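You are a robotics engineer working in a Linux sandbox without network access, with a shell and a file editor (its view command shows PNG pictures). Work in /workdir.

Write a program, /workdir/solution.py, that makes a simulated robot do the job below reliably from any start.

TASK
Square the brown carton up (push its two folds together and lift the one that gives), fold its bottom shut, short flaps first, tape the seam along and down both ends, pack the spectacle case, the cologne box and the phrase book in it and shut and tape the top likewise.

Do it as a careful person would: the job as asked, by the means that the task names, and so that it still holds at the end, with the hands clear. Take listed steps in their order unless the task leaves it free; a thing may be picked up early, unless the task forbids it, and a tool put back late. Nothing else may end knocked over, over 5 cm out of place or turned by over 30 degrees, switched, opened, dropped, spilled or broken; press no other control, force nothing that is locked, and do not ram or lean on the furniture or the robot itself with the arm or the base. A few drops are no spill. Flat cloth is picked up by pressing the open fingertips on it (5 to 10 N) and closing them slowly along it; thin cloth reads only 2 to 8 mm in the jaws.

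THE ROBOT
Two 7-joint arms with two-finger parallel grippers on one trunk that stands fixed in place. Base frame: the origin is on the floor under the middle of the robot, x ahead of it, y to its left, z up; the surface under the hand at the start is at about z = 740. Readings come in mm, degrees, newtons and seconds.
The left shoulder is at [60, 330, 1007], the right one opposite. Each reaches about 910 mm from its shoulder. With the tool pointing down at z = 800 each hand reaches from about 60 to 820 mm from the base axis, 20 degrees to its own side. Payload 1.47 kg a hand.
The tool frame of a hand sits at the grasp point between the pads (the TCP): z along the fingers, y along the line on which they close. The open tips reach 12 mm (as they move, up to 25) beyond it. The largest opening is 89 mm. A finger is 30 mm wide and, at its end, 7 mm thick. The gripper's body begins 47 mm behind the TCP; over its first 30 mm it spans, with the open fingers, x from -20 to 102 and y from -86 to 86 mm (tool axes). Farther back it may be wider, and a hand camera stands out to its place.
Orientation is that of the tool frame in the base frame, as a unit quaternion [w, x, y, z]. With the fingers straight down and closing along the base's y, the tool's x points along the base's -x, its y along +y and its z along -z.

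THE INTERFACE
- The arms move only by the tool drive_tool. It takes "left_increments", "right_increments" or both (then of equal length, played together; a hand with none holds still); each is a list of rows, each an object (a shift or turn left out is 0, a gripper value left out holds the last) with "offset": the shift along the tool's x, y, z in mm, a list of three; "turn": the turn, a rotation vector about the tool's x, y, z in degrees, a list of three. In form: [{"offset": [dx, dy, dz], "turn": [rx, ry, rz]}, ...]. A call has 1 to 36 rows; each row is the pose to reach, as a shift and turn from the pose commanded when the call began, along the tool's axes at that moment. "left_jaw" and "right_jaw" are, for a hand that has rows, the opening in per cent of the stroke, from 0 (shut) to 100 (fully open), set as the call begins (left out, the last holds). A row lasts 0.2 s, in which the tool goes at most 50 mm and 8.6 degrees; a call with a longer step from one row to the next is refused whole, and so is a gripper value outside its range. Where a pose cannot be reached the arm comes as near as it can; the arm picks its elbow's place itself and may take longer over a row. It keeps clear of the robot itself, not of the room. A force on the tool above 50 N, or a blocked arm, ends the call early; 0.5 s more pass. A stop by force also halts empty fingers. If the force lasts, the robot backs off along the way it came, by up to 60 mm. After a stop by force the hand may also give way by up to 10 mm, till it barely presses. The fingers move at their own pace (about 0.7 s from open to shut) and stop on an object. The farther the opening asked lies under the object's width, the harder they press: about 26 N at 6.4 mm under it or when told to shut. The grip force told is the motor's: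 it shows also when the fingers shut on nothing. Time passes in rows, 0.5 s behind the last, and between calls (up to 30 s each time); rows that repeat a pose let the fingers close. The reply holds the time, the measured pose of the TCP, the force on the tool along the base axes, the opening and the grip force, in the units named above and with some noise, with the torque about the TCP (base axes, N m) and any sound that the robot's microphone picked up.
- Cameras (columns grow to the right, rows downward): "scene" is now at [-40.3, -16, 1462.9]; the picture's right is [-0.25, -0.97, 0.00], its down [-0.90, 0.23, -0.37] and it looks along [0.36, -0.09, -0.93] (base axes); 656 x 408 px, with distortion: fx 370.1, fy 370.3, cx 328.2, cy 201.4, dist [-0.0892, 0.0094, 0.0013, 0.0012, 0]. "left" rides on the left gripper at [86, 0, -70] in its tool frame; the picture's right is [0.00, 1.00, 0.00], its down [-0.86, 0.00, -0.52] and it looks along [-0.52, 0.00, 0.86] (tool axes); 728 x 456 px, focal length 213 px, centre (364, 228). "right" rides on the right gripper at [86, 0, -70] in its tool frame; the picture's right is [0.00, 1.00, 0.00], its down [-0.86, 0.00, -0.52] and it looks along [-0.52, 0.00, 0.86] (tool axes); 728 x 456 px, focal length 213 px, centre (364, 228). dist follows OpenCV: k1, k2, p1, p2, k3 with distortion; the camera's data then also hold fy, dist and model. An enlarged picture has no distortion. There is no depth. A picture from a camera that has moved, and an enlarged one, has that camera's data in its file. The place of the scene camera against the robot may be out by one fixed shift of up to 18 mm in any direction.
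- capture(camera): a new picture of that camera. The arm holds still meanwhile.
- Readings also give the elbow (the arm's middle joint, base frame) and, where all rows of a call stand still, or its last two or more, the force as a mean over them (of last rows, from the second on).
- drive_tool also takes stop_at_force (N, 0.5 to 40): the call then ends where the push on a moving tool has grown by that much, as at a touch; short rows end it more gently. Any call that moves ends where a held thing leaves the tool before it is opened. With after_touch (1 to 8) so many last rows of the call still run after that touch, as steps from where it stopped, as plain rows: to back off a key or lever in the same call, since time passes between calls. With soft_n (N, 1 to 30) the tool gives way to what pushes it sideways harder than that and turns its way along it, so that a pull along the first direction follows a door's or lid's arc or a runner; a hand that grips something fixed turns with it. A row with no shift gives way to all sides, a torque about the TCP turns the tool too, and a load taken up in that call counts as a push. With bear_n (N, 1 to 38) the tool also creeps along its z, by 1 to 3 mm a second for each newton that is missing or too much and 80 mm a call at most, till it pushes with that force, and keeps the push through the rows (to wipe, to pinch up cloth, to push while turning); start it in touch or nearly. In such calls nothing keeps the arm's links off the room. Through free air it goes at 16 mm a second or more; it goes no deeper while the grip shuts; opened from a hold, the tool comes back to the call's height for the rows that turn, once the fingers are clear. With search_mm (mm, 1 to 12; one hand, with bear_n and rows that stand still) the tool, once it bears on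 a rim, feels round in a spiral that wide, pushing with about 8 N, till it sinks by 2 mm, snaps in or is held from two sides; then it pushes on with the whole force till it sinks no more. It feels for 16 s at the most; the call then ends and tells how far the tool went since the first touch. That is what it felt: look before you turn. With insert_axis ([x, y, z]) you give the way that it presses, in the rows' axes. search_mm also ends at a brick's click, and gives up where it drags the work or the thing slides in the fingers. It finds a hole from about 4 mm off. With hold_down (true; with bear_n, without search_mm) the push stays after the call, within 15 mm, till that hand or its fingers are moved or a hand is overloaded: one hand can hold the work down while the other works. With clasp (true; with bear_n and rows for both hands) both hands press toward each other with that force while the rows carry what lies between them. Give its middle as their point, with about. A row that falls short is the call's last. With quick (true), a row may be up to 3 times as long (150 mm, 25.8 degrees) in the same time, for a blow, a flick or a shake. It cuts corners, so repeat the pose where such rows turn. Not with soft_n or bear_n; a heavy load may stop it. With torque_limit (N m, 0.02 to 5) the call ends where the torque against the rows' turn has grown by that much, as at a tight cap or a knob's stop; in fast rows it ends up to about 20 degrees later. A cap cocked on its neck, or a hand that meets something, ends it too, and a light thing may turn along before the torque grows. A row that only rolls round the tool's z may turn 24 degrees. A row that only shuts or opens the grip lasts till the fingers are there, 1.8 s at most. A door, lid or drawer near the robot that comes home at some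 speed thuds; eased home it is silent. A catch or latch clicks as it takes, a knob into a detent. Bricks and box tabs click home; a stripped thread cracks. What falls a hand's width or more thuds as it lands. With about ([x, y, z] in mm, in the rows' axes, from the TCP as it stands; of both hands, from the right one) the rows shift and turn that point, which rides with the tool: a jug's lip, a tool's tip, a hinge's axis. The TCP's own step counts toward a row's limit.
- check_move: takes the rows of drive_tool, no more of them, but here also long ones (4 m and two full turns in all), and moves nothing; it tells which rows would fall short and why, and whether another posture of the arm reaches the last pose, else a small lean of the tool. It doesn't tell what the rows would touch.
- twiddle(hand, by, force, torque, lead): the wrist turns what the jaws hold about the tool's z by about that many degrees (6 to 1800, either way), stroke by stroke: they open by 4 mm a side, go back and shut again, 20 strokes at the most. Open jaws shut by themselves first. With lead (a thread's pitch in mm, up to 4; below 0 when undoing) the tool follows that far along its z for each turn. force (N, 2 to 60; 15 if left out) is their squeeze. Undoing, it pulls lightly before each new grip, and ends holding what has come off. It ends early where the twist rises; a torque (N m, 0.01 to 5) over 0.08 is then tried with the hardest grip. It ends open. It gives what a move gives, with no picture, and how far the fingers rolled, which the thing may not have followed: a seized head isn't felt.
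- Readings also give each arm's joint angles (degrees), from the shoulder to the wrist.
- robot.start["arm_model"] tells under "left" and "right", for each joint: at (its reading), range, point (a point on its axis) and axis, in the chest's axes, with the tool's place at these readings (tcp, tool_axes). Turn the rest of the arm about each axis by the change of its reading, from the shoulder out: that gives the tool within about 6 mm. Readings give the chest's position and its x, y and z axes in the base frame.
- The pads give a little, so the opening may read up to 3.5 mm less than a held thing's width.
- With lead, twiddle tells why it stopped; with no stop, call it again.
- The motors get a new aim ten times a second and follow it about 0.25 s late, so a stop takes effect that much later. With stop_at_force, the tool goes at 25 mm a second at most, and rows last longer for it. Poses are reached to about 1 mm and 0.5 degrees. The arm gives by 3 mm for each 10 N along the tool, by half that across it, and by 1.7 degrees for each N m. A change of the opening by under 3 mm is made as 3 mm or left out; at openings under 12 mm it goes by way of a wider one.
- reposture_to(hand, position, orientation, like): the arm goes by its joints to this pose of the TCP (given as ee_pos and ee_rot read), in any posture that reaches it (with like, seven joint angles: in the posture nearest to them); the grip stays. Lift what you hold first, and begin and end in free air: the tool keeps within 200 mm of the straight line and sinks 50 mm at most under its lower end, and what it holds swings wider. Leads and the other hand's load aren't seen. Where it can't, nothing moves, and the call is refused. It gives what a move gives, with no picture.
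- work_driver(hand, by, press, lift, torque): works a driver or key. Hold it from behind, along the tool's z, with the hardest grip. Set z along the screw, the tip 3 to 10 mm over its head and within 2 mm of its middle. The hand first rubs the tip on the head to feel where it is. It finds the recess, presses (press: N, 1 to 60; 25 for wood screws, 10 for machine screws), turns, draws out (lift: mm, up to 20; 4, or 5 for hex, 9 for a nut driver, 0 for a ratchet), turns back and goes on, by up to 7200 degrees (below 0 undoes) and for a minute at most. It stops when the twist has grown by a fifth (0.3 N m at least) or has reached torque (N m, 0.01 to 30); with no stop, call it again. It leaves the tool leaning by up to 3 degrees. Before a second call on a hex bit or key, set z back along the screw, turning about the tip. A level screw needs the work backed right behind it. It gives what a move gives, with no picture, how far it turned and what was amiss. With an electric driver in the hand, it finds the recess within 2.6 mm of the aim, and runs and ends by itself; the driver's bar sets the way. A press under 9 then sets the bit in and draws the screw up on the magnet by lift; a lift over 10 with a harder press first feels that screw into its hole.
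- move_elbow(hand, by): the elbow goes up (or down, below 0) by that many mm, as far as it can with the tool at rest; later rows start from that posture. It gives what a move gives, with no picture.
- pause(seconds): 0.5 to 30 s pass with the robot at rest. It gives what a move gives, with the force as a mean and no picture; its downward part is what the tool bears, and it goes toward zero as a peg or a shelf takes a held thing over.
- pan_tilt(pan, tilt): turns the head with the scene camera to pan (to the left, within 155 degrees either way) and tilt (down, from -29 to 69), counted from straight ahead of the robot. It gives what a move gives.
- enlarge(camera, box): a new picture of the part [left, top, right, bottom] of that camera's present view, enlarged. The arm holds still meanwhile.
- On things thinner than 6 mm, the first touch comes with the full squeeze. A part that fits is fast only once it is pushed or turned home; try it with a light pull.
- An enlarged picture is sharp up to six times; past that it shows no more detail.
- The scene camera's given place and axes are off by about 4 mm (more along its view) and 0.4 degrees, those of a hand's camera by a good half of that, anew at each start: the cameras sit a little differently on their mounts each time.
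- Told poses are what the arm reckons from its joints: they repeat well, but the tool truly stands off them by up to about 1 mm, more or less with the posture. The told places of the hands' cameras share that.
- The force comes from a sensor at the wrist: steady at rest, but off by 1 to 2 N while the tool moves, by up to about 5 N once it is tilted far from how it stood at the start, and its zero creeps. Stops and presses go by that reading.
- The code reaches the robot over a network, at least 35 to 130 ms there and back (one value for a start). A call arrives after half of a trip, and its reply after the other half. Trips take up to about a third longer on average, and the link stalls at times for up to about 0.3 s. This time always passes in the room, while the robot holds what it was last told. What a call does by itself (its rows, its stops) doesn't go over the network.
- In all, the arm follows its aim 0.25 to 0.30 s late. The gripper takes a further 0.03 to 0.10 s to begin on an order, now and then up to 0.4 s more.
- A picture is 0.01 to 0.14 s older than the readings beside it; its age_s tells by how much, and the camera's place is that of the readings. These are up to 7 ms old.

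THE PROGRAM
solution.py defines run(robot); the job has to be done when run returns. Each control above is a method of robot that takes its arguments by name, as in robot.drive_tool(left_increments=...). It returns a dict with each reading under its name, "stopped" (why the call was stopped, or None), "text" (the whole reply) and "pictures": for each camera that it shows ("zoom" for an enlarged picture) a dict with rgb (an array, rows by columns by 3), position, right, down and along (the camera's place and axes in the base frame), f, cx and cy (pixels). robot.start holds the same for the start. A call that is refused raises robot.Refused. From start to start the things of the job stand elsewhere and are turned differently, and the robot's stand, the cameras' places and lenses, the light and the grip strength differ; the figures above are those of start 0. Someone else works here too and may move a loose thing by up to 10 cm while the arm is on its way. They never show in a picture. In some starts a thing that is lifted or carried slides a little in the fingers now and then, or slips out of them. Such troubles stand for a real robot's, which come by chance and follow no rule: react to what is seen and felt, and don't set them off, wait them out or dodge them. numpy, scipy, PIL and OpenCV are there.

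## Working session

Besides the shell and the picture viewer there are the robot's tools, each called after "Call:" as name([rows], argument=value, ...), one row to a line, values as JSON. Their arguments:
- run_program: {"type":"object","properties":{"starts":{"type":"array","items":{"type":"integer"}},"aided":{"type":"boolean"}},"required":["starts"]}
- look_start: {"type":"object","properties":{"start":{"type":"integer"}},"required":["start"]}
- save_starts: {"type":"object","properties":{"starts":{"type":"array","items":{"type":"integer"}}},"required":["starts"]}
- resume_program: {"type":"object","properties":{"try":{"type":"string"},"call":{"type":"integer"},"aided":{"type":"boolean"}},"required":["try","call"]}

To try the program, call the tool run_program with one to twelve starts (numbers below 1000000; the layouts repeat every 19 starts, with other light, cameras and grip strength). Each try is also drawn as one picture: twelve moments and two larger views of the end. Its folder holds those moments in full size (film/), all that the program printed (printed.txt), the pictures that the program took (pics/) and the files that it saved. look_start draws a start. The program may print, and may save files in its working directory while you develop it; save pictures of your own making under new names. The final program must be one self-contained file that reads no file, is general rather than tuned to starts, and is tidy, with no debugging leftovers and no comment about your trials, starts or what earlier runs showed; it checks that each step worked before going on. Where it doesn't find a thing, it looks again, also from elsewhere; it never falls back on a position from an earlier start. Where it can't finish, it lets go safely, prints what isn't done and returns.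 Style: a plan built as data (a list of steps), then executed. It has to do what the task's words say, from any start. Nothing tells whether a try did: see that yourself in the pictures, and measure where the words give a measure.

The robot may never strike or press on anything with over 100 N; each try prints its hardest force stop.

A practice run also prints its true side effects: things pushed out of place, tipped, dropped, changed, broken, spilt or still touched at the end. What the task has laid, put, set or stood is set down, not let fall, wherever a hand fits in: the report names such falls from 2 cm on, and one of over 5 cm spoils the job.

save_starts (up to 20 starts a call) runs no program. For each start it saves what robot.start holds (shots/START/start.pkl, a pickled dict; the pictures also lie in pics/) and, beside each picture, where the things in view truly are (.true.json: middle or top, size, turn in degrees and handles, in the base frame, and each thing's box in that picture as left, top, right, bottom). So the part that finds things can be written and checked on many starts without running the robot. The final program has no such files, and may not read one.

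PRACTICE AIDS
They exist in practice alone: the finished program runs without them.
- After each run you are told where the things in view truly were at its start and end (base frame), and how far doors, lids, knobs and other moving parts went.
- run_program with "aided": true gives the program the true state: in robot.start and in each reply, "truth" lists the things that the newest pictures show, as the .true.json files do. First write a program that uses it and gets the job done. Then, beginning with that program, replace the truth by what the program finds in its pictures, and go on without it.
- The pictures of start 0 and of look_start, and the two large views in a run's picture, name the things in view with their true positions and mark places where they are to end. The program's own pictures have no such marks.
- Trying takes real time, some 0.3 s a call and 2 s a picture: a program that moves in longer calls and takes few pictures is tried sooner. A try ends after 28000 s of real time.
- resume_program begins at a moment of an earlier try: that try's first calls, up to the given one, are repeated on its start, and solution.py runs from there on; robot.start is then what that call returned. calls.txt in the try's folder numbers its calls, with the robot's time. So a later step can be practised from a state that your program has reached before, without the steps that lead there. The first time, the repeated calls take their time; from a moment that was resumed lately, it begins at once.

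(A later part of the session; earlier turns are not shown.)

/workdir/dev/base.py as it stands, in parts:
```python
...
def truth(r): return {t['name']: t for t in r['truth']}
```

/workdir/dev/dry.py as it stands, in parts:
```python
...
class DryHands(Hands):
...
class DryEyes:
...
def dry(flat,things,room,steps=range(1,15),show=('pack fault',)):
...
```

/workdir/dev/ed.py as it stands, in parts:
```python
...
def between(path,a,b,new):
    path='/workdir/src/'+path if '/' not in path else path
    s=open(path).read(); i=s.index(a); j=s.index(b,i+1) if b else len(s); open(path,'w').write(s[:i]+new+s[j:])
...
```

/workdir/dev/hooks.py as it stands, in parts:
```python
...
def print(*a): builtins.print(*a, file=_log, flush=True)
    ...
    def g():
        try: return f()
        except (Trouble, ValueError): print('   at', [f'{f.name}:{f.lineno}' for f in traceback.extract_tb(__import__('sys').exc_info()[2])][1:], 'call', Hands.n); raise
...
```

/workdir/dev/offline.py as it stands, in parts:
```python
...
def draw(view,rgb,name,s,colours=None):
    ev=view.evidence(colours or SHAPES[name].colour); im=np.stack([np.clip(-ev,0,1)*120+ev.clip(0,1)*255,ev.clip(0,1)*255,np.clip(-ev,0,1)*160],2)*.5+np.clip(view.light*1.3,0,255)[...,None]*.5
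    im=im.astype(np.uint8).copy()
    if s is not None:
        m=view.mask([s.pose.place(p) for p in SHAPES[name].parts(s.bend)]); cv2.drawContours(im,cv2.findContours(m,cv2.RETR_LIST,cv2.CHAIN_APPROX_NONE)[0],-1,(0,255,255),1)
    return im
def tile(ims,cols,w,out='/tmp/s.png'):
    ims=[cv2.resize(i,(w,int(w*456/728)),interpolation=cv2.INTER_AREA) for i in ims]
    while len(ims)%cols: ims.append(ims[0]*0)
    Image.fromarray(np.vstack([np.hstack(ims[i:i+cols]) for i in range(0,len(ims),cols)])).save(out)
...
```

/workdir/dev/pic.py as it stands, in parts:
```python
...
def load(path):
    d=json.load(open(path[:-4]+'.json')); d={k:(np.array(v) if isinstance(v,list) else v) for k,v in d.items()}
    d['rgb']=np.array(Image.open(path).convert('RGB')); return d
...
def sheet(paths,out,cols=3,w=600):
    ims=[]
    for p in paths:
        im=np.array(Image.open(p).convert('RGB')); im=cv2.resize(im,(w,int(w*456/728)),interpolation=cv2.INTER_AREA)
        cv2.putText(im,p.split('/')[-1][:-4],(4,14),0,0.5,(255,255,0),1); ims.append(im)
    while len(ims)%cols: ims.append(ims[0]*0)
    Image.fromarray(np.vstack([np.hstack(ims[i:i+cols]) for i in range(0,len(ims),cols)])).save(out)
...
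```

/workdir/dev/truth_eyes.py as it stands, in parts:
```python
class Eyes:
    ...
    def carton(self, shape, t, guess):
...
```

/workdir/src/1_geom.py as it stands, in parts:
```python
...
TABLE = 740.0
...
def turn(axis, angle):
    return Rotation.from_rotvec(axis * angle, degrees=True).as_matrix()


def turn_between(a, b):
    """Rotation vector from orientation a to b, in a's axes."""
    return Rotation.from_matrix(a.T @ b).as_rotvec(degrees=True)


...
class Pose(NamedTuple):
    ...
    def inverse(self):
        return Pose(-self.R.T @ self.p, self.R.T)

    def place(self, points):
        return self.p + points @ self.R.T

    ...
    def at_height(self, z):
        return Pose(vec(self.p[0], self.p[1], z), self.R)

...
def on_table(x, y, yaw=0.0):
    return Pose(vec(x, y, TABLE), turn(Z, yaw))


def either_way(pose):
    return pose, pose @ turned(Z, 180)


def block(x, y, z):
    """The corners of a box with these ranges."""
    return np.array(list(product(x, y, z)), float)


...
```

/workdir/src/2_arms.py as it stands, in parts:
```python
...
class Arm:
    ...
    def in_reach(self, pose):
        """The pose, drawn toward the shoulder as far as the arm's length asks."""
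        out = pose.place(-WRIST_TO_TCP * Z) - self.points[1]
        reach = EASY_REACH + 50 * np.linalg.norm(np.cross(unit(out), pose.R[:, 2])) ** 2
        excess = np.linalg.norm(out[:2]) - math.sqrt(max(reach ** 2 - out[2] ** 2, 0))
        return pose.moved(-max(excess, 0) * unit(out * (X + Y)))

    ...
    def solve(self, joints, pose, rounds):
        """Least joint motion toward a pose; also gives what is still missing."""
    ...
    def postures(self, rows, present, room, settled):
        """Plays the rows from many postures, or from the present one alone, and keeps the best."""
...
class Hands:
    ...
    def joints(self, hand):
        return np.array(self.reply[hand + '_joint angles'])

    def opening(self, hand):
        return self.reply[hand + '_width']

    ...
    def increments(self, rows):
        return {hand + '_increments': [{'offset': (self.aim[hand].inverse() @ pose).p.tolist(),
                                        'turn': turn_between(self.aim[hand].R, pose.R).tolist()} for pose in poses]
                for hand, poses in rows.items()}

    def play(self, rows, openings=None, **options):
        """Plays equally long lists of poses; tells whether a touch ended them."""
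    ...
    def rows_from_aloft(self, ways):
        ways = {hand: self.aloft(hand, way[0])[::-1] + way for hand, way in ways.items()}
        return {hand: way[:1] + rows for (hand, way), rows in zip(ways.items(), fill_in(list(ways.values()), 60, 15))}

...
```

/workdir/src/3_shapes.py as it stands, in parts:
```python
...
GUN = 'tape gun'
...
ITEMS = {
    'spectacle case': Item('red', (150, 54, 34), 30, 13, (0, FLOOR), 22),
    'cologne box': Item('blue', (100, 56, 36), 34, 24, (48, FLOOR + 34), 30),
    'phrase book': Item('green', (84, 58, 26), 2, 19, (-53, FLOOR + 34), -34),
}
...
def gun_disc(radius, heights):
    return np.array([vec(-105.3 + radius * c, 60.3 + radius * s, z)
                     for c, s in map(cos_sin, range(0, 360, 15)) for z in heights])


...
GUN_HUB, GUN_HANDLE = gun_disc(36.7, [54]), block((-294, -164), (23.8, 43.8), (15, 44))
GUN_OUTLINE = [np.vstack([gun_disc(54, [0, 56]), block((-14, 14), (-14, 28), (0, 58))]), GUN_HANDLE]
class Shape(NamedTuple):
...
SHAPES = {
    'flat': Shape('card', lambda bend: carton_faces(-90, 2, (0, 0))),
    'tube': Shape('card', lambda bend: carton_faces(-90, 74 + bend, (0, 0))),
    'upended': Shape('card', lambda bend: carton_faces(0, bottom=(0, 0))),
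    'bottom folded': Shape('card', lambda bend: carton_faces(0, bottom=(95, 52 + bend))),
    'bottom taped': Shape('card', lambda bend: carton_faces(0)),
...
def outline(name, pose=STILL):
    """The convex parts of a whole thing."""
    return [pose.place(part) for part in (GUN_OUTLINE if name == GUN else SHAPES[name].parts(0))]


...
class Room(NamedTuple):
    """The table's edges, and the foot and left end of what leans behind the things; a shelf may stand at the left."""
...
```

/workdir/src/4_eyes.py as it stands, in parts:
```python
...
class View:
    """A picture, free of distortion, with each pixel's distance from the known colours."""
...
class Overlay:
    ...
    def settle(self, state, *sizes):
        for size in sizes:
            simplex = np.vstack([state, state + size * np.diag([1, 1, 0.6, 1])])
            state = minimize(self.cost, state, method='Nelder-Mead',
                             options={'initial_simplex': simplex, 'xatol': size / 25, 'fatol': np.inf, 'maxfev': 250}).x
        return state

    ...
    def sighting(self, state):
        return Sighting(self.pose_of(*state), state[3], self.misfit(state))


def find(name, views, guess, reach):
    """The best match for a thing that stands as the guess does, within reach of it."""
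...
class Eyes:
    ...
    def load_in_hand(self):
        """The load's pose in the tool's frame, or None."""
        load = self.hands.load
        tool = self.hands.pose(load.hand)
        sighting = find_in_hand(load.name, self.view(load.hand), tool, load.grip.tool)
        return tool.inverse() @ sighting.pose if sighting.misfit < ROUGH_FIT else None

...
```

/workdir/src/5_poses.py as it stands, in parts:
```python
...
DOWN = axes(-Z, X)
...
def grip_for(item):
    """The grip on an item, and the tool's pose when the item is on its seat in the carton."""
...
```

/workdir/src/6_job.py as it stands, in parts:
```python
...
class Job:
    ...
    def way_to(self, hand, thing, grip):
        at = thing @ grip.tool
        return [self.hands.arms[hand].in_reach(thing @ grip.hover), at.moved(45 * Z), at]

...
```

```bash
cd /workdir; grep -n "397 >>" runs/054_start74/log.txt | cut -c1-400; sed -n 395,398p runs/054_start74/calls.txt | cut -c1-300; cat > /tmp/t.py <<'E'
exec(open('/workdir/dev/dry.py').read())
st=json.load(open('/workdir/runs/054_start74/state11.json'))
job=Job(FakeRobot); job.hands=DryHands(); job.eyes=DryEyes(job.hands); job.things={n:on_table(*v) for n,v in st['things'].items()}; job.room=Room(*st['room']); job.shape='flared'; job.carton=on_table(*st['carton'])
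print(st['things'], st['carton'])
h=job.hands; name='phrase book'; hand='left'
grip,seated=grip_for(ITEMS[name]); above=seated.at_height(235)
print(h.arms[hand].limits)
for thing in either_way(job.things[name]):
    first,last=h.arms[hand].in_reach((thing@grip.tool).at_height(TABLE+235)),job.carton@above
    half=Pose((first.p+last.p)/2,turn(Z,(first.yaw+last.yaw)/2)@DOWN)
    way=job.way_to(hand,thing,grip)+[first,half,last,job.carton@seated]
    rows=h.rows_from_aloft({hand:way})[hand]
    P=h.arms[hand].postures(rows,h.joints(hand),job.room,False); q=P.joints[:1]
    print(thing.yaw,P.faults[0],len(rows))
    for r in rows[::2]:
        q,m=h.arms[hand].solve(q,r,6); print('  ',r.p.astype(int),int(r.yaw),q[0].astype(int))
E
python3 /tmp/t.py
```

```text
138:   397 >> left hand would fall short: row 27, 28, 29, 30, 31, 32, 33 (row 27: joint 7 at its end (1 is at the shoulder); short by 6.0 mm and 53.0 degrees; another posture of the ar
395 709.4 s drive_tool
396 712.1 s reposture_to
397 712.2 s check_move
398 713.6 s reposture_to
{'tape gun': [684.8319060399683, -605.2133868245203, -14.720091952218942], 'phrase book': [671.8987079427068, 209.27505759339658, 47.2381833449962]} [407.5425040078962, -212.24656400382653, 2.256593347932069]
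[[-175.  175.]
 [-116.  118.]
 [-175.  175.]
 [  -3.  181.]
 [-175.  175.]
 [ -95.  178.]
 [-175.  175.]]
47.2381833449962 0.18534974630841075 27
   [ 593  204 1130] 47 [12 17  0 67  0 94 60]
   [ 605  201 1079] 47 [12 17  0 76  0 86 60]
   [630 195 979] 47 [12 22  0 85  0 72 60]
   [654 190 878] 47 [12 31  0 88  0 60 60]
   [684 223 813] 47 [ 9 41  0 83  0 55 56]
   [684 223 820] 47 [ 9 40  0 83  0 55 56]
   [684 223 923] 47 [ 9 34  0 75  0 69 56]
   [657 176 975] 51 [14 29  0 75  0 74 66]
   [602  82 975] 60 [23 24  0 82  0 72 85]
   [546 -11 975] 69 [ 33  24   2  83  -1  72 105]
   [ 491 -105  975] 78 [ 42  28   3  77  -1  74 125]
   [ 436 -199  975] 87 [ 51  38   4  61  -2  80 143]
   [ 408 -246  920] 92 [ 56  45   4  58  -3  76 152]
   [ 408 -246  810] 92 [ 56  50   4  67  -3  61 152]
-132.7618166550038 0.13790172807217982 33
   [ 602  242 1130] -132 [   8   17    1   67    0   94 -123]
   [ 619  239 1079] -132 [   8   18    1   73    0   87 -123]
   [654 233 979] -132 [   8   26    1   80    0   73 -123]
   [689 228 878] -132 [   8   37    0   78    0   63 -123]
   [658 195 813] -132 [  11   37    1   90   -1   52 -119]
   [658 195 820] -132 [  11   36    1   90   -1   53 -119]
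   [658 195 923] -132 [  11   30    1   83    0   66 -119]
   [643 167 975] -118 [  15   26    0   79    0   73 -103]
   [612 112 975] -90 [ 23  24  -2  83   1  72 -69]
   [580  57 975] -62 [ 31  22  -4  85   1  71 -36]
   [549   2 975] -34 [39 23 -6 85  2 71 -2]
   [518 -53 975] -6 [46 25 -9 82  4 72 31]
   [ 487 -108  975] 21 [ 54  28 -11  77   5  74  64]
   [ 455 -163  975] 50 [ 60  34 -14  69   8  77  97]
   [ 424 -218  975] 78 [ 65  42 -17  56  11  82 129]
   [ 408 -246  920] 92 [ 68  46 -18  57  13  77 144]
   [ 408 -246  810] 92 [ 69  51 -17  67  15  62 143]
```

```bash
cd /workdir; dev/do <<'E'
sub(G, "def axes(z, x):", '''def running_turns(start, orientations):
    """Rotation vectors from a start to one orientation after another; they run on past half a turn."""
    turns = [np.zeros(3)]
    for R in orientations:
        short = turn_between(start, R)
        long = short * (1 - 360 / max(np.linalg.norm(short), 1e-9))
        turns.append(min(short, long, key=lambda option: np.linalg.norm(option - turns[-1])))
    return turns[1:]


def axes(z, x):''')
between(A, "    def increments(self, rows):", "    def play(", '''    def increments(self, rows):
        return {hand + '_increments': [{'offset': (self.aim[hand].inverse() @ pose).p.tolist(), 'turn': rotation.tolist()}
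                                       for pose, rotation in zip(poses, running_turns(self.aim[hand].R, [pose.R for pose in poses]))]
                for hand, poses in rows.items()}

''')
sub(E, '''    state = overlay.settle(min(states, key=overlay.misfit), 6, 2)
    if name in ITEMS:
        state[2] = guess.yaw + (state[2] - guess.yaw + 90) % 180 - 90
    return overlay.sighting(state)
''', '''    state = min(states, key=overlay.misfit)
    if name != GUN:
        state[2] = guess.yaw + (state[2] - guess.yaw + 90) % 180 - 90
    return overlay.sighting(overlay.settle(state, 6, 2))
''')
E
ls runs/054_start71/pics | sed -n 1,200p | tr '\n' ' '; cat dev/pic.py
```

```text
000_left.json 000_left.png 000_right.json 000_right.png 000_scene.json 000_scene.png 013_scene.json 013_scene.png 015_scene.json 015_scene.png 016_scene.json 016_scene.png 023_left.json 023_left.png 024_right.json 024_right.png 046_left.json 046_left.png 047_right.json 047_right.png 049_left.json 049_left.png 050_right.json 050_right.png 053_scene.json 053_scene.png 062_left.json 062_left.png 063_right.json 063_right.png 092_left.json 092_left.png 093_right.json 093_right.png 094_scene.json 094_scene.png 102_left.json 102_left.png 103_right.json 103_right.png 126_left.json 126_left.png 127_right.json 127_right.png 128_scene.json 128_scene.png 135_left.json 135_left.png 136_right.json 136_right.png 163_left.json 163_left.png 164_right.json 164_right.png 165_scene.json 165_scene.png 175_right.json 175_right.png 177_right.json 177_right.png 183_right.json 183_right.png 194_left.json 194_left.png 195_right.json 195_right.png 210_right.json 210_right.png 248_right.json 248_right.png 261_left.json 261_left.png 262_right.json 262_right.png 263_scene.json 263_scene.png 270_left.json 270_left.png 271_right.json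 271_right.png 293_left.json 293_left.png 294_right.json 294_right.png 295_scene.json 295_scene.png 302_left.json 302_left.png 303_right.json 303_right.png 324_left.json 324_left.png 325_right.json 325_right.png 326_scene.json 326_scene.png 333_left.json 333_left.png 334_right.json 334_right.png 348_left.json 348_left.png 349_right.json 349_right.png 350_scene.json 350_scene.png 360_right.json 360_right.png 362_right.json 362_right.png 367_right.json 367_right.png 371_right.json 371_right.png 373_right.json 373_right.png 379_scene.json 379_scene.png 380_left.json 380_left.png 381_right.json 381_right.png 382_scene.json 382_scene.png 388_right.json 388_right.png 390_right.json 390_right.png 395_right.json 395_right.png 404_scene.json 404_scene.png 405_scene.json 405_scene.png 406_left.json 406_left.png 407_right.json 407_right.png 412_right.json 412_right.png 414_right.json 414_right.png 419_right.json 419_right.png 422_right.json 422_right.png 424_right.json 424_right.png 426_right.json 426_right.png 433_scene.json 433_scene.png 434_left.json 434_left.png 435_right.json 435_right.png 436_scene.json 436_scene.png 442_right.json 442_right.png 444_right.json 444_right.png 449_right.json 449_right.png 459_scene.json 459_scene.png 460_scene.json 460_scene.png 461_left.json 461_left.png 462_right.json 462_right.png 467_right.json 467_right.png 469_right.json 469_right.png 474_right.json 474_right.png 477_right.json 477_right.png 479_right.json 479_right.png 486_scene.json 486_scene.png 487_left.json 487_left.png 488_right.json 488_right.png 489_scene.json 489_scene.png 496_left.json 496_left.png 497_right.json 497_right.png 530_left.json 530_left.png 531_right.json 531_right.png 532_scene.json 532_scene.png import json, numpy as np, cv2
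from PIL import Image
def load(path):
    d=json.load(open(path[:-4]+'.json')); d={k:(np.array(v) if isinstance(v,list) else v) for k,v in d.items()}
    d['rgb']=np.array(Image.open(path).convert('RGB')); return d
def ray(c,uv):
    uv=np.atleast_2d(np.asarray(uv,float)); fy=c.get('fy',c['f'])
    if 'dist' in c and c['dist'] is not None:
        K=np.array([[c['f'],0,c['cx']],[0,fy,c['cy']],[0,0,1.]])
        xy=cv2.undistortPoints(uv[:,None,:],K,np.asarray(c['dist'],float))[:,0]
    else: xy=(uv-[c['cx'],c['cy']])/[c['f'],fy]
    return xy[:,:1]*c['right']+xy[:,1:]*c['down']+c['along']
def onz(c,uv,z):
    d=ray(c,uv); return c['position']+d*((z-c['position'][2])/d[:,2:])
def proj(c,P):
    Q=np.atleast_2d(P)-c['position']; z=Q@c['along']; x=Q@c['right']/z; y=Q@c['down']/z
    if 'dist' in c and c['dist'] is not None:
        k1,k2,p1,p2,k3=c['dist']; r2=x*x+y*y; g=1+k1*r2+k2*r2*r2+k3*r2**3
        x,y=x*g+2*p1*x*y+p2*(r2+2*x*x), y*g+p1*(r2+2*y*y)+2*p2*x*y
    return np.c_[x*c['f']+c['cx'],y*c.get('fy',c['f'])+c['cy']]
def tri(obs):
    A=np.zeros((3,3)); b=np.zeros(3)
    for c,uv in obs:
        d=ray(c,uv)[0]; d/=np.linalg.norm(d); M=np.eye(3)-np.outer(d,d); A+=M; b+=M@c['position']
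    return np.linalg.solve(A,b)
def sheet(paths,out,cols=3,w=600):
    ims=[]
    for p in paths:
        im=np.array(Image.open(p).convert('RGB')); im=cv2.resize(im,(w,int(w*456/728)),interpolation=cv2.INTER_AREA)
        cv2.putText(im,p.split('/')[-1][:-4],(4,14),0,0.5,(255,255,0),1); ims.append(im)
    while len(ims)%cols: ims.append(ims[0]*0)
    Image.fromarray(np.vstack([np.hstack(ims[i:i+cols]) for i in range(0,len(ims),cols)])).save(out)
if __name__=='__main__':
    import sys,glob
    run=sys.argv[1]; run=glob.glob(f'/workdir/runs/{int(run):03d}_*')[0]
    cols=int(sys.argv[2]); w=int(sys.argv[3])
    ps=sorted(glob.glob(run+'/pics/*.png'))
    sel=sys.argv[4:]
    def ok(p):
        n=p.split('/')[-1]; k=int(n.split('_')[0])
        if not sel: return k>0
        kinds=[s for s in sel if s.isalpha()]; rs=[s for s in sel if not s.isalpha()]
        if kinds and not any(s in n for s in kinds): return False
        if not rs: return k>0
        return any((int(s.split('-')[0])<=k<=int(s.split('-')[-1])) for s in rs)
    ps=[p for p in ps if ok(p)]; print(len(ps),[p.split('/')[-1][:-4] for p in ps])
    sheet(ps,'/tmp/s.png',cols,w)
```

```bash
cd /workdir; python3 dev/pic.py 54 3 500 >/dev/null; python3 - <<'E'
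import sys; sys.path.insert(0,'/workdir/dev')
from pic import *
d='/workdir/runs/054_start71/pics/'
sheet([d+n+'_right.png' for n in ('390','395','419','426','444','449')],'/tmp/s.png',3,520)
E
```

```text
(no output)
```

View /tmp/s.png

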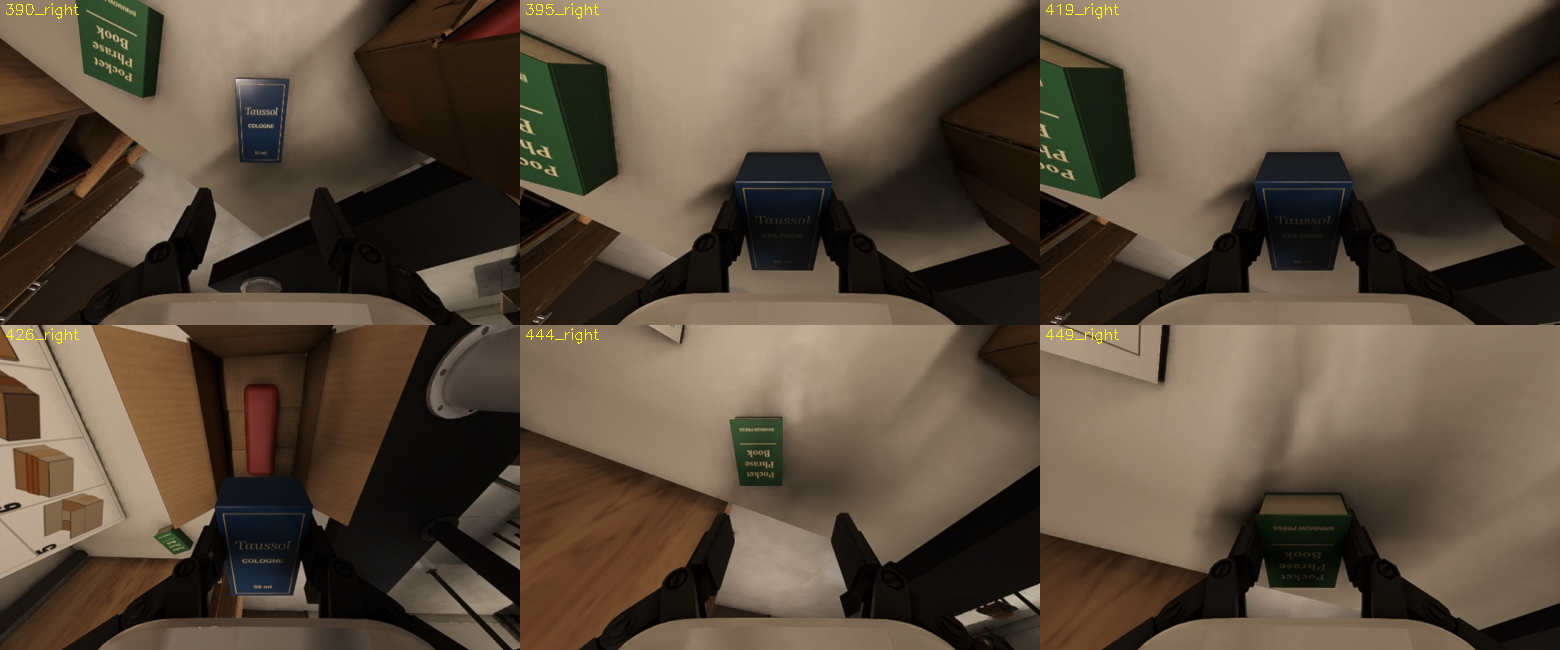

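```bash
cd /workdir; dev/do <<'E'
sub(J, '''        seen = hands.load.first_seen = self.eyes.load_in_hand()
        if not (seen and abs((seen @ grip.tool).p[0]) < 10 and abs(hands.opening(hand) - grip.width) < 4.5):
''', '''        seen = hands.load.first_seen = self.eyes.load_in_hand() or grip.tool.inverse()
        if abs((seen @ grip.tool).p[0]) > 10 or abs(hands.opening(hand) - grip.width) > 4.5:
''')
E
dev/build quiet
python3 - <<'E'
import sys; sys.path.insert(0,'/workdir/dev')
from pic import *
import glob
print(sorted(p.split('/')[-1] for p in glob.glob('/workdir/runs/053_start56/pics/*.png'))[25:70])
print(sorted(p.split('/')[-1] for p in glob.glob('/workdir/runs/052_start41/pics/*.png')))
E
cat dev/offline.py; grep -n "== 5" -A30 runs/053_start56/log.txt | cut -c1-160
```

```text
['161_left.png', '162_right.png', '163_scene.png', '173_right.png', '176_right.png', '181_right.png', '191_scene.png', '208_scene.png', '210_scene.png', '212_scene.png', '214_scene.png', '230_scene.png', '232_scene.png', '234_scene.png', '236_scene.png', '253_scene.png', '255_scene.png', '257_scene.png', '259_scene.png', '276_scene.png', '278_scene.png', '280_scene.png', '282_scene.png', '287_left.png', '302_scene.png']
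['227_right.png', '234_right.png']
import glob,pickle,sys,json,time
exec(''.join(open(p).read() for p in sorted(glob.glob('/workdir/src/*.py'))))
sys.path.insert(0,'/workdir/dev')
from pic import load
from PIL import Image
np.set_printoptions(precision=1,suppress=True,linewidth=170)
START=pickle.load(open('/workdir/shots/0/start.pkl','rb'))
class FakeRobot: start=START
def fake_hands(reply=None):
    h=Hands(FakeRobot); h.reply={**START,**(reply or {})}; h.aim={k:h.pose(k) for k in SIDE}; return h
def set_joints(h,hand,q):
    p,R,_,_=h.arms[hand].forward(np.array(q,float)[None]); x,y,z,w=Rotation.from_matrix(R[0]).as_quat()
    h.reply={**h.reply,hand+'_joint angles':list(q),hand+'_ee_pos':p[0],hand+'_ee_rot':[w,x,y,z]}; h.aim[hand]=h.pose(hand)
HOME={'left':vec(-42,-38,-5,123,-3,94,-46),'right':vec(6,-50,-30,121,-23,103,-19)}
def draw(view,rgb,name,s,colours=None):
    ev=view.evidence(colours or SHAPES[name].colour); im=np.stack([np.clip(-ev,0,1)*120+ev.clip(0,1)*255,ev.clip(0,1)*255,np.clip(-ev,0,1)*160],2)*.5+np.clip(view.light*1.3,0,255)[...,None]*.5
    im=im.astype(np.uint8).copy()
    if s is not None:
        m=view.mask([s.pose.place(p) for p in SHAPES[name].parts(s.bend)]); cv2.drawContours(im,cv2.findContours(m,cv2.RETR_LIST,cv2.CHAIN_APPROX_NONE)[0],-1,(0,255,255),1)
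    return im
def tile(ims,cols,w,out='/tmp/s.png'):
    ims=[cv2.resize(i,(w,int(w*456/728)),interpolation=cv2.INTER_AREA) for i in ims]
    while len(ims)%cols: ims.append(ims[0]*0)
    Image.fromarray(np.vstack([np.hstack(ims[i:i+cols]) for i in range(0,len(ims),cols)])).save(out)
def hand_boxes(w):
    t=tip_reach(w); h=w/2; k=float(np.interp(w,[0,55,64,88.7],[52,75,78.5,86]))
    B=[]
    for s in(-1,1):
        B+=[(-15,15,*sorted((s*h,s*(h+7))),t-9,t),(-15,15,*sorted((s*h,s*(h+13))),t-43,t-9),(-20,20,*sorted((s*h*.7,s*(h+13+k)/2)),t-60,t-43),(-20,20,*sorted((s*20,s*k)),t-85,t-58)]
    return np.array(B+[(-38,38,-52,52,-110,-47),(-42,42,-42,42,-280,-110),(70,106,-15,15,-97,-65),(38,80,-10,10,-125,-95),(-57,-32,-17,17,-120,-80)],float)
def hand_points(w):
    return np.vstack([np.stack(np.meshgrid(*[np.linspace(b[2*i],b[2*i+1],max(2,int((b[2*i+1]-b[2*i])/14)+1)) for i in range(3)]),-1).reshape(-1,3) for b in hand_boxes(w)])
def box_dist(P,B):
    c=(B[:,0::2]+B[:,1::2])/2; h=(B[:,1::2]-B[:,0::2])/2; d=np.abs(P[:,None]-c)-h
    return (np.linalg.norm(np.maximum(d,0),axis=2)+np.minimum(d.max(2),0)).min(1)
def hand_gap(a,wa,b,wb): return box_dist((b.inverse()@a).place(hand_points(wa)),hand_boxes(wb)).min()
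46:== 5 tape the bottom call 137 t 263
47-   139 l q [-42 -38  -5 123  -3  95 -46] fault 0.17
48-   143 r q [-34 -12 -12 117  42  57 -77] fault 0.66
49-   see tape gun [r] at [ 663.1 -596.4] 12.2 bend 3 misfit 0.02 moved 21 err [-0.8  2.8] 1.2
50-   see tape gun [r] at [ 663.7 -597.4] 12.0 bend -0 misfit 0.02 moved 1 err [-0.2  2.3] 1.0
51-   inhand tape gun [ 1.3 -1.4 -3.3] 0.1 misfit 0.03 true centre [ 36.9 -15.5  40.7]
52-   156 >> heard: thud
53-   156 >> stopped in row 11 (right hand): the held thing left the tool; the commanded pose is now the measured one
54-   at ['lay_strip:1329', 'enter:973', 'begin:474', 'withdraw:428', 'move:389', 'play:346', 'check_load:376'] call 156
55-Could not tape the bottom: the tape gun slipped out of the fingers.
56-   158 r q [-32 -39 -11 123  -7  95 -41] fault 0.08
57-   see bottom folded [s] at [ 389.8 -260.1] -1.9 bend 8 misfit 0.06 moved 17 err [11.3 -9.1] 1.1
58-   see tape gun [s] at [ 430.1 -658.5] 141.4 bend -0 misfit 0.29 moved 241
59-   see spectacle case [s] at [346.5 135.4] 8.7 bend 0 misfit 0.03 moved 3 err [ 6.5 -2.6] 0.7
60-   see cologne box [s] at [360.5  29.8] 14.9 bend 0 misfit 0.02 moved 0 err [ 9.5 -3.2] 2.9
61-   see phrase book [s] at [662.   78.7] 48.4 bend -0 misfit 0.02 moved 0 err [ 7.  -2.3] 0.4
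62-   164 r q [-33  24 -12  61  -1 139 170] fault 80.70
63-   165 >> right hand would fall short: row 9, 10, 11, 12, 13 (row 9: joint 7 at its end (1 is at the shoulder); short by 41.0 mm and 0.0 degrees; no clear po
64-   166 r q [-33  24 -12  61  -1 139 170] fault 80.49
65-   167 >> right hand would fall short: row 9, 10, 11, 12, 13 (row 9: the arm is stretched; short by 41.0 mm and 0.0 degrees; no clear posture reaches the las
66-   168 r q [-33  24 -12  61  -1 139 170] fault 80.49
67-   169 >> right hand would fall short: row 9, 10, 11, 12, 13 (row 9: the arm is stretched; short by 41.0 mm and 0.0 degrees; no clear posture reaches the las
68-   170 r q [145 -24 168  61  -1 139 171] fault 80.49
69-   171 >> right hand would fall short: row 9, 10, 11, 12, 13 (row 9: the arm is stretched; short by 41.0 mm and 0.0 degrees; no clear posture reaches the las
70-   172 r q [148 -24 163  61   0 139 169] fault 80.71
71-   173 >> right hand would fall short: row 9, 10, 11, 12, 13 (row 9: the arm is stretched; short by 40.0 mm and 0.0 degrees; no clear posture reaches the las
72-   at ['recover:1448', 'take:1278', 'enter:973', 'begin:488'] call 173
73-Could not tape the bottom: the right arm has no posture for it.
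74-   174 r q [ 38 -67 -35 118 -37 118   3] like [ 79 -89 -22 112 -47 147  36] fault 0.30
75-   see bottom folded [s] at [ 389.1 -260. ] -2.1 bend 5 misfit 0.06 moved 1 err [10.6 -9. ] 0.9
76-   see tape gun [s] at [ 429.2 -642.2] 140.1 bend 3 misfit 0.32 moved 16
```

```bash
cd /workdir; python3 - <<'E'
import sys; sys.path.insert(0,'/workdir/dev')
from pic import *
import glob
a=np.array(Image.open('/workdir/runs/053_start56/pics/191_scene.png').convert('RGB'))
ps=sorted(glob.glob('/workdir/runs/051_start41/pics/*scene.png')); print(ps[-3:])
b=np.array(Image.open(ps[-1]).convert('RGB'))
c=np.array(Image.open('/workdir/runs/052_start41/pics/227_right.png').convert('RGB'))
d=np.array(Image.open('/workdir/runs/052_start41/pics/234_right.png').convert('RGB'))
r=lambda i:cv2.resize(i,(728,456))
Image.fromarray(np.vstack([np.hstack([r(a),r(b)]),np.hstack([c,d])])).save('/tmp/s.png')
E
cat dev/gunlib.py | head -40
```

```text
['/workdir/runs/051_start41/pics/237_scene.png', '/workdir/runs/051_start41/pics/239_scene.png', '/workdir/runs/051_start41/pics/240_scene.png']
def gun_on_table(t):
    Rg = rot(Z, t['yaw']); c = np.array(t['centre']); p = c - Rg @ V(-141.5, 50.2, 0); p[2] = 768.5
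    return p, Rg
def grip_in_gun(tilt, u=-197, w=3):
    c, s = cs(tilt)
    return V(u, 33.8, w), frame(V(s, 0, -c), V(c, 0, s))
def comp(a, b): return a[0] + a[1] @ b[0], a[1] @ b[1]
def inv(a): return -a[1].T @ a[0], a[1].T
def gun_R(way, beta):
    u = -cs(beta)[0] * Z - cs(beta)[1] * way; v = -cs(beta)[0] * way + cs(beta)[1] * Z
    return np.column_stack([u, v, np.cross(u, v)])
```

View /tmp/s.png

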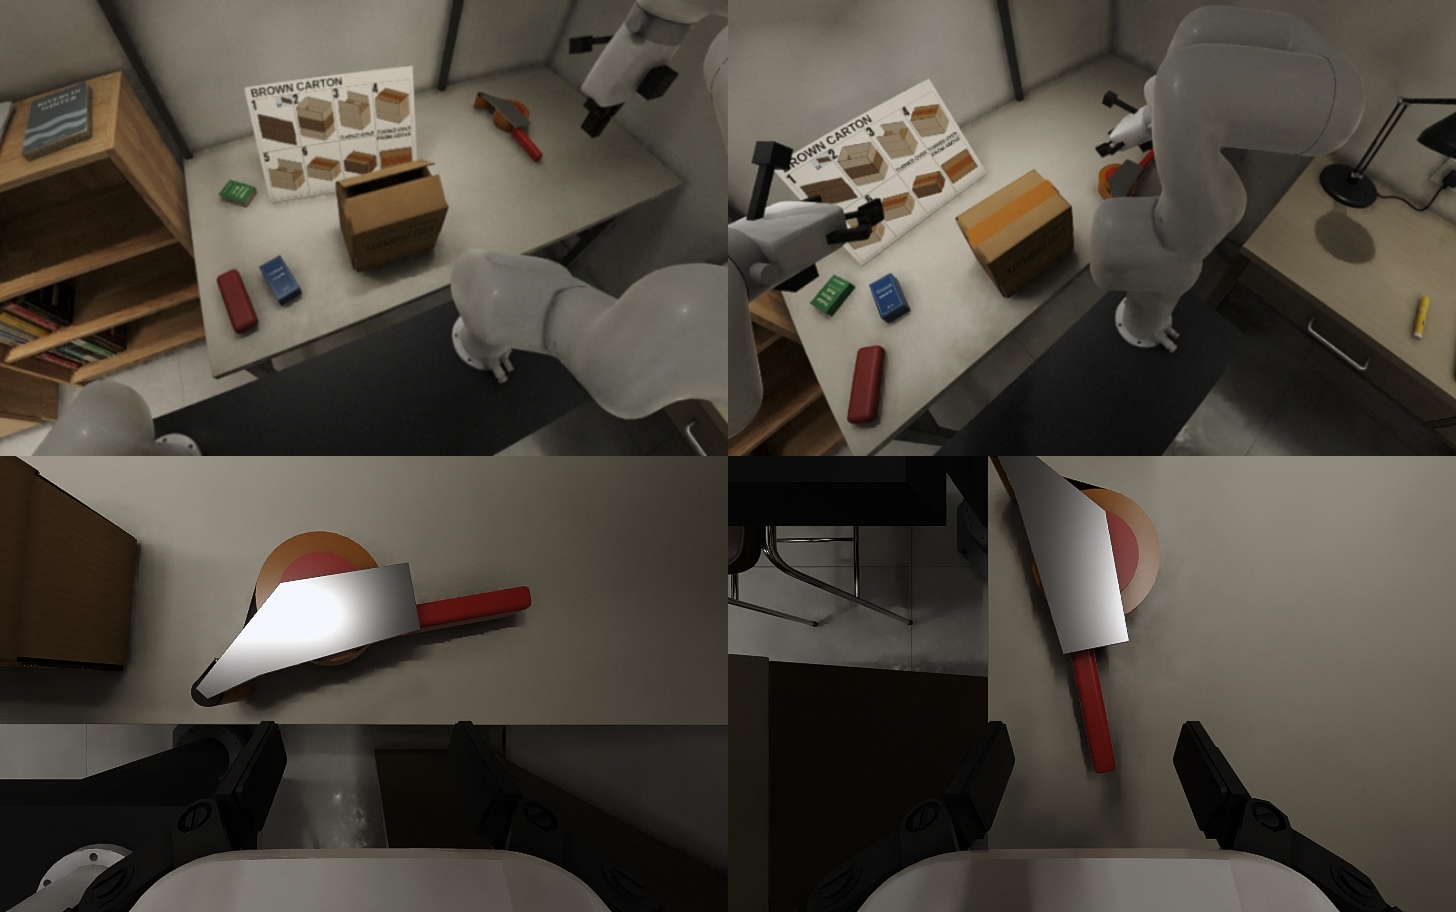

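```bash
cd /workdir; python3 - <<'E'
import json
for run in ('053_start56','051_start41'):
    for l in open(f'/workdir/runs/{run}/truth.jsonl'):
        d=json.loads(l); g=[t for t in d['truth'] if 'gun' in t['name']]
        if g: last=(d['n'],g[0])
    print(last)
E
cat runs/053_start56/state5.json; echo; sed -n 154,160p runs/053_start56/calls.txt; cat runs/051_start41/state5.json; echo; sed -n 180,184p runs/051_start41/calls.txt; grep -A3 "== 5" runs/054_start7[0-2]/log.txt | cut -c1-150;  grep -B1 -A3 "inhand tape" runs/054_start7[0-2]/log.txt | grep " q " | cut -c1-150
```

```text
(154, {'name': 'red tape gun', 'centre': [515.0, -579.0, 769.0], 'size': [307.0, 125.0, 58.0], 'yaw': 11.0, 'tilt': 0, 'foot_top_z': [740.0, 798.0], 'handles': [[426.0, -614.0, 769.0]]})
(210, {'name': 'red tape gun', 'centre': [364.0, -611.0, 767.0], 'size': [307.0, 125.0, 58.0], 'yaw': 101.0, 'tilt': 176, 'foot_top_z': [727.0, 808.0], 'handles': [[365.0, -705.0, 761.0]]})
{"n": 137, "shape": "bottom folded", "things": {"tape gun": [678.5666299529064, -611.3294167456088, 12.163849173502696], "spectacle case": [343.79413258388803, 136.88468241984825, 7.398393079931809], "cologne box": [360.5494275795054, 29.964411463846332, 15.019094410465186], "phrase book": [661.7052956674592, 78.75184036516949, 48.073946430798024]}, "places": {}, "room": [205.67371597876615, 221.31748512864658, 517.6737159787662, -19.0], "carton": [378.0092694169948, -248.0470667035675, -3.5707396401486906]}
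154 289.0 s capture
155 290.8 s drive_tool
156 293.5 s drive_tool
157 294.9 s drive_tool
158 296.7 s reposture_to
159 296.7 s check_move
160 297.5 s drive_tool
{"n": 104, "holding": {}, "things": {"phrase book": [629.5580457353983, 166.32207607726684, -63.98758926504557], "cologne box": [530.4096475811236, 62.354329102007355, -6.997156055179289], "spectacle case": [379.99424592047967, 187.7062169885483, -32.39073649401096], "tape gun": [612.2187604014156, -548.4371052645539, 17.357893793153785]}, "room": [265.42468240071787, 277.68218059829803, 691.4246824007179, 181.0], "carton": [378.6346904712399, -249.51613415664525, -0.08289631726172947]}
180 346.2 s capture
181 349.2 s drive_tool
182 351.1 s reposture_to
183 351.2 s check_move
184 352.0 s drive_tool
runs/054_start70/log.txt:== 5 tape the bottom call 133 t 261
runs/054_start70/log.txt-   135 l q [-25 -40 -15 122  -9  96 -38] fault 0.17
runs/054_start70/log.txt-   139 r q [ 34 -65 -43 141 -51  51  18] fault 0.76
runs/054_start70/log.txt-   see tape gun [r] at [ 625.4 -529.4] -6.1 bend 0 misfit 0.02 moved 19 err [1.9 2.4] -0.1
--
runs/054_start71/log.txt:== 5 tape the bottom call 138 t 260
runs/054_start71/log.txt-   140 l q [-28 -40 -13 123  -8  96 -39] fault 0.17
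runs/054_start71/log.txt-   144 r q [-22 -31 -19 133  27  45 -58] fault 0.66
runs/054_start71/log.txt-   see tape gun [r] at [ 616.8 -595.5] 3.0 bend -0 misfit 0.02 moved 18 err [-0.2 -0.8] 1.0
--
runs/054_start72/log.txt:== 5 tape the bottom call 139 t 276
runs/054_start72/log.txt-   141 l q [-24 -40 -15 123 -10  96 -37] fault 0.17
runs/054_start72/log.txt-   145 r q [-19  -7  -6 117  27  30 -40] fault 0.63
runs/054_start72/log.txt-   see tape gun [r] at [ 788.6 -606.5] -6.6 bend 1 misfit 0.02 moved 11 err [1.8 0.7] 0.4
runs/054_start70/log.txt-   153 r q [ 37 -34 -34  98 -19 109   5] fault 0.21
runs/054_start70/log.txt-   154 l q [ 50 -52   8 159   0  14   6] fault 0.28
runs/054_start70/log.txt-   210 r q [ 31 -58 -32 130 -38  57  14] fault 0.71
runs/054_start70/log.txt-   221 l q [ 37 -16  -2 115  28  65 113] fault 0.14
runs/054_start70/log.txt-   222 r q [ -9 -18 -27 109  19 103  60] fault 0.17
runs/054_start70/log.txt-   473 r q [ 28 -23 -33  94 -13 105  -9] fault 0.23
runs/054_start70/log.txt-   474 l q [ 30 -55  29 156  29  18  -5] fault 0.30
runs/054_start70/log.txt-   528 r q [ 31 -58 -32 131 -37  57  13] fault 0.73
runs/054_start70/log.txt-   539 l q [ 32 -20   3 120  29  62 119] fault 0.13
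runs/054_start70/log.txt-   540 r q [-11 -10 -23 102  22 105  56] fault 0.17
runs/054_start71/log.txt-   158 r q [-21 -24   0  99   0 104 -18] fault 0.18
runs/054_start71/log.txt-   159 l q [ 50 -53   9 160   0  14   8] fault 0.29
runs/054_start71/log.txt-   210 r q [-50 -30   0 121  38  64 -62] fault 0.61
runs/054_start71/log.txt-   221 l q [ 38 -16  -2 115  28  65 113] fault 0.14
runs/054_start71/log.txt-   222 r q [-47 -15   4 108  26 107  52] fault 0.13
runs/054_start71/log.txt-   505 r q [-23 -16   3  93   0 102 -23] fault 0.19
runs/054_start71/log.txt-   506 l q [ 34 -51  24 156  20  15  -1] fault 0.28
runs/054_start71/log.txt-   559 r q [-50 -29   0 120  39  64 -62] fault 0.62
runs/054_start71/log.txt-   570 l q [ 38 -17  -2 117  26  61 120] fault 0.13
runs/054_start71/log.txt-   571 r q [-41  -5   5  98  25 107  53] fault 0.14
runs/054_start72/log.txt-   157 r q [-22 -20   1  96   0 103 -19] fault 0.17
runs/054_start72/log.txt-   158 l q [ 47 -49   9 158   1  13   6] fault 0.27
runs/054_start72/log.txt-   213 r q [-29  -8   2 105  21  41 -30] fault 0.60
runs/054_start72/log.txt-   224 l q [ 37 -15  -2 114  28  65 113] fault 0.14
runs/054_start72/log.txt-   225 r q [-36 -11  -5 104  24 106  54] fault 0.11
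runs/054_start72/log.txt-   457 r q [-14 -16  -3  92   0 103 -22] fault 0.17
runs/054_start72/log.txt-   458 l q [ 34 -51  24 156  20  14   0] fault 0.29
runs/054_start72/log.txt-   511 r q [-30  -8   3 105  21  41 -29] fault 0.59
runs/054_start72/log.txt-   522 l q [ 36 -17   0 117  28  62 119] fault 0.13
runs/054_start72/log.txt-   523 r q [-34  -7  -2 100  25 106  54] fault 0.11
```

```bash
cd /workdir; dev/do <<'E'
sub(S, "GUN = 'tape gun'\n", "GUN, OVERTURNED = 'tape gun', 'overturned tape gun'\n")
sub(S, '''block((-14, 14), (-14, 28), (0, 58))]), GUN_HANDLE]
''', '''block((-14, 14), (-14, 28), (0, 58))]), GUN_HANDLE]
# Overturned, its side plate hides all that is red but the handle's end and a sliver of the hub.
GUN_ON_BACK = Pose(68 * Z, turn(Y, -4) @ turn(X, 180))
GUN_UNCOVERED = [np.minimum(GUN_HANDLE, (-181, 99, 99)), np.array([p for p in gun_disc(36.7, [4]) if p[1] > 76])]
''')
sub(S, '''range(0, 360, 20)),
''', '''range(0, 360, 20)),
    OVERTURNED: Shape('red', lambda bend: [GUN_ON_BACK.place(part) for part in GUN_UNCOVERED], range(0, 360, 20)),
''')
sub(S, '''    return [pose.place(part) for part in (GUN_OUTLINE if name == GUN else SHAPES[name].parts(0))]
''', '''    if name == OVERTURNED:
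        return outline(GUN, pose @ GUN_ON_BACK)
    return [pose.place(part) for part in (GUN_OUTLINE if name == GUN else SHAPES[name].parts(0))]
''')
sub(E, "    if name != GUN:\n", "    if name not in (GUN, OVERTURNED):\n")
E
cat > dev/t_flip.py <<'E'
exec(open('/workdir/dev/offline.py').read())
def pic(p):
    d=load(p); return d
ims=[]
for p in ['053_start56/pics/191_scene','053_start56/pics/208_scene','053_start56/pics/210_scene','053_start56/pics/212_scene','052_start41/pics/227_right','052_start41/pics/234_right','053_start56/pics/015_scene','053_start56/pics/173_right','054_start71/pics/015_scene']:
    try: d=pic('/workdir/runs/'+p+'.png')
    except Exception as e: print(p,e); continue
    v=View(d,[]); guess=on_table(600,-600)
    R=[find(n,[v],guess,800) for n in (GUN,OVERTURNED)]
    print(p,*[f'{s.pose.p[:2]} {s.pose.yaw:.1f} {s.misfit:.2f} |' for s in R])
    k=int(R[1].misfit<R[0].misfit); ims.append(draw(v,d['rgb'],(GUN,OVERTURNED)[k],R[k]))
tile(ims,3,560)
E
python3 dev/t_flip.py
```

```text
053_start56/pics/191_scene [ 429.6 -657.9] 141.8 0.30 | [ 754.5 -769.9] 1.0 0.02 |
053_start56/pics/208_scene [ 425.  -645.5] 141.2 0.32 | [ 751.8 -763.2] -0.9 0.02 |
053_start56/pics/210_scene [ 426.2 -643.3] 141.2 0.32 | [ 756.4 -761.5] -0.7 0.02 |
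053_start56/pics/212_scene [ 429.6 -646.5] 140.3 0.31 | [ 753.2 -769. ] -1.2 0.03 |
052_start41/pics/227_right [ 432.5 -776.6] -13.3 0.68 | [ 284.1 -485.5] 101.5 0.08 |
052_start41/pics/234_right [ 462.3 -766.1] -0.1 0.70 | [ 283.3 -483.1] 101.8 0.02 |
053_start56/pics/015_scene [ 677.8 -610.6] 12.3 0.02 | [ 663.6 -531.5] 17.3 0.14 |
053_start56/pics/173_right [ 663.9 -596.4] 12.0 0.07 | [ 211.3 -692.9] -167.9 0.03 |
054_start71/pics/015_scene [ 621.6 -612. ] 1.9 0.02 | [ 627.5 -532.4] 6.1 0.09 |
```

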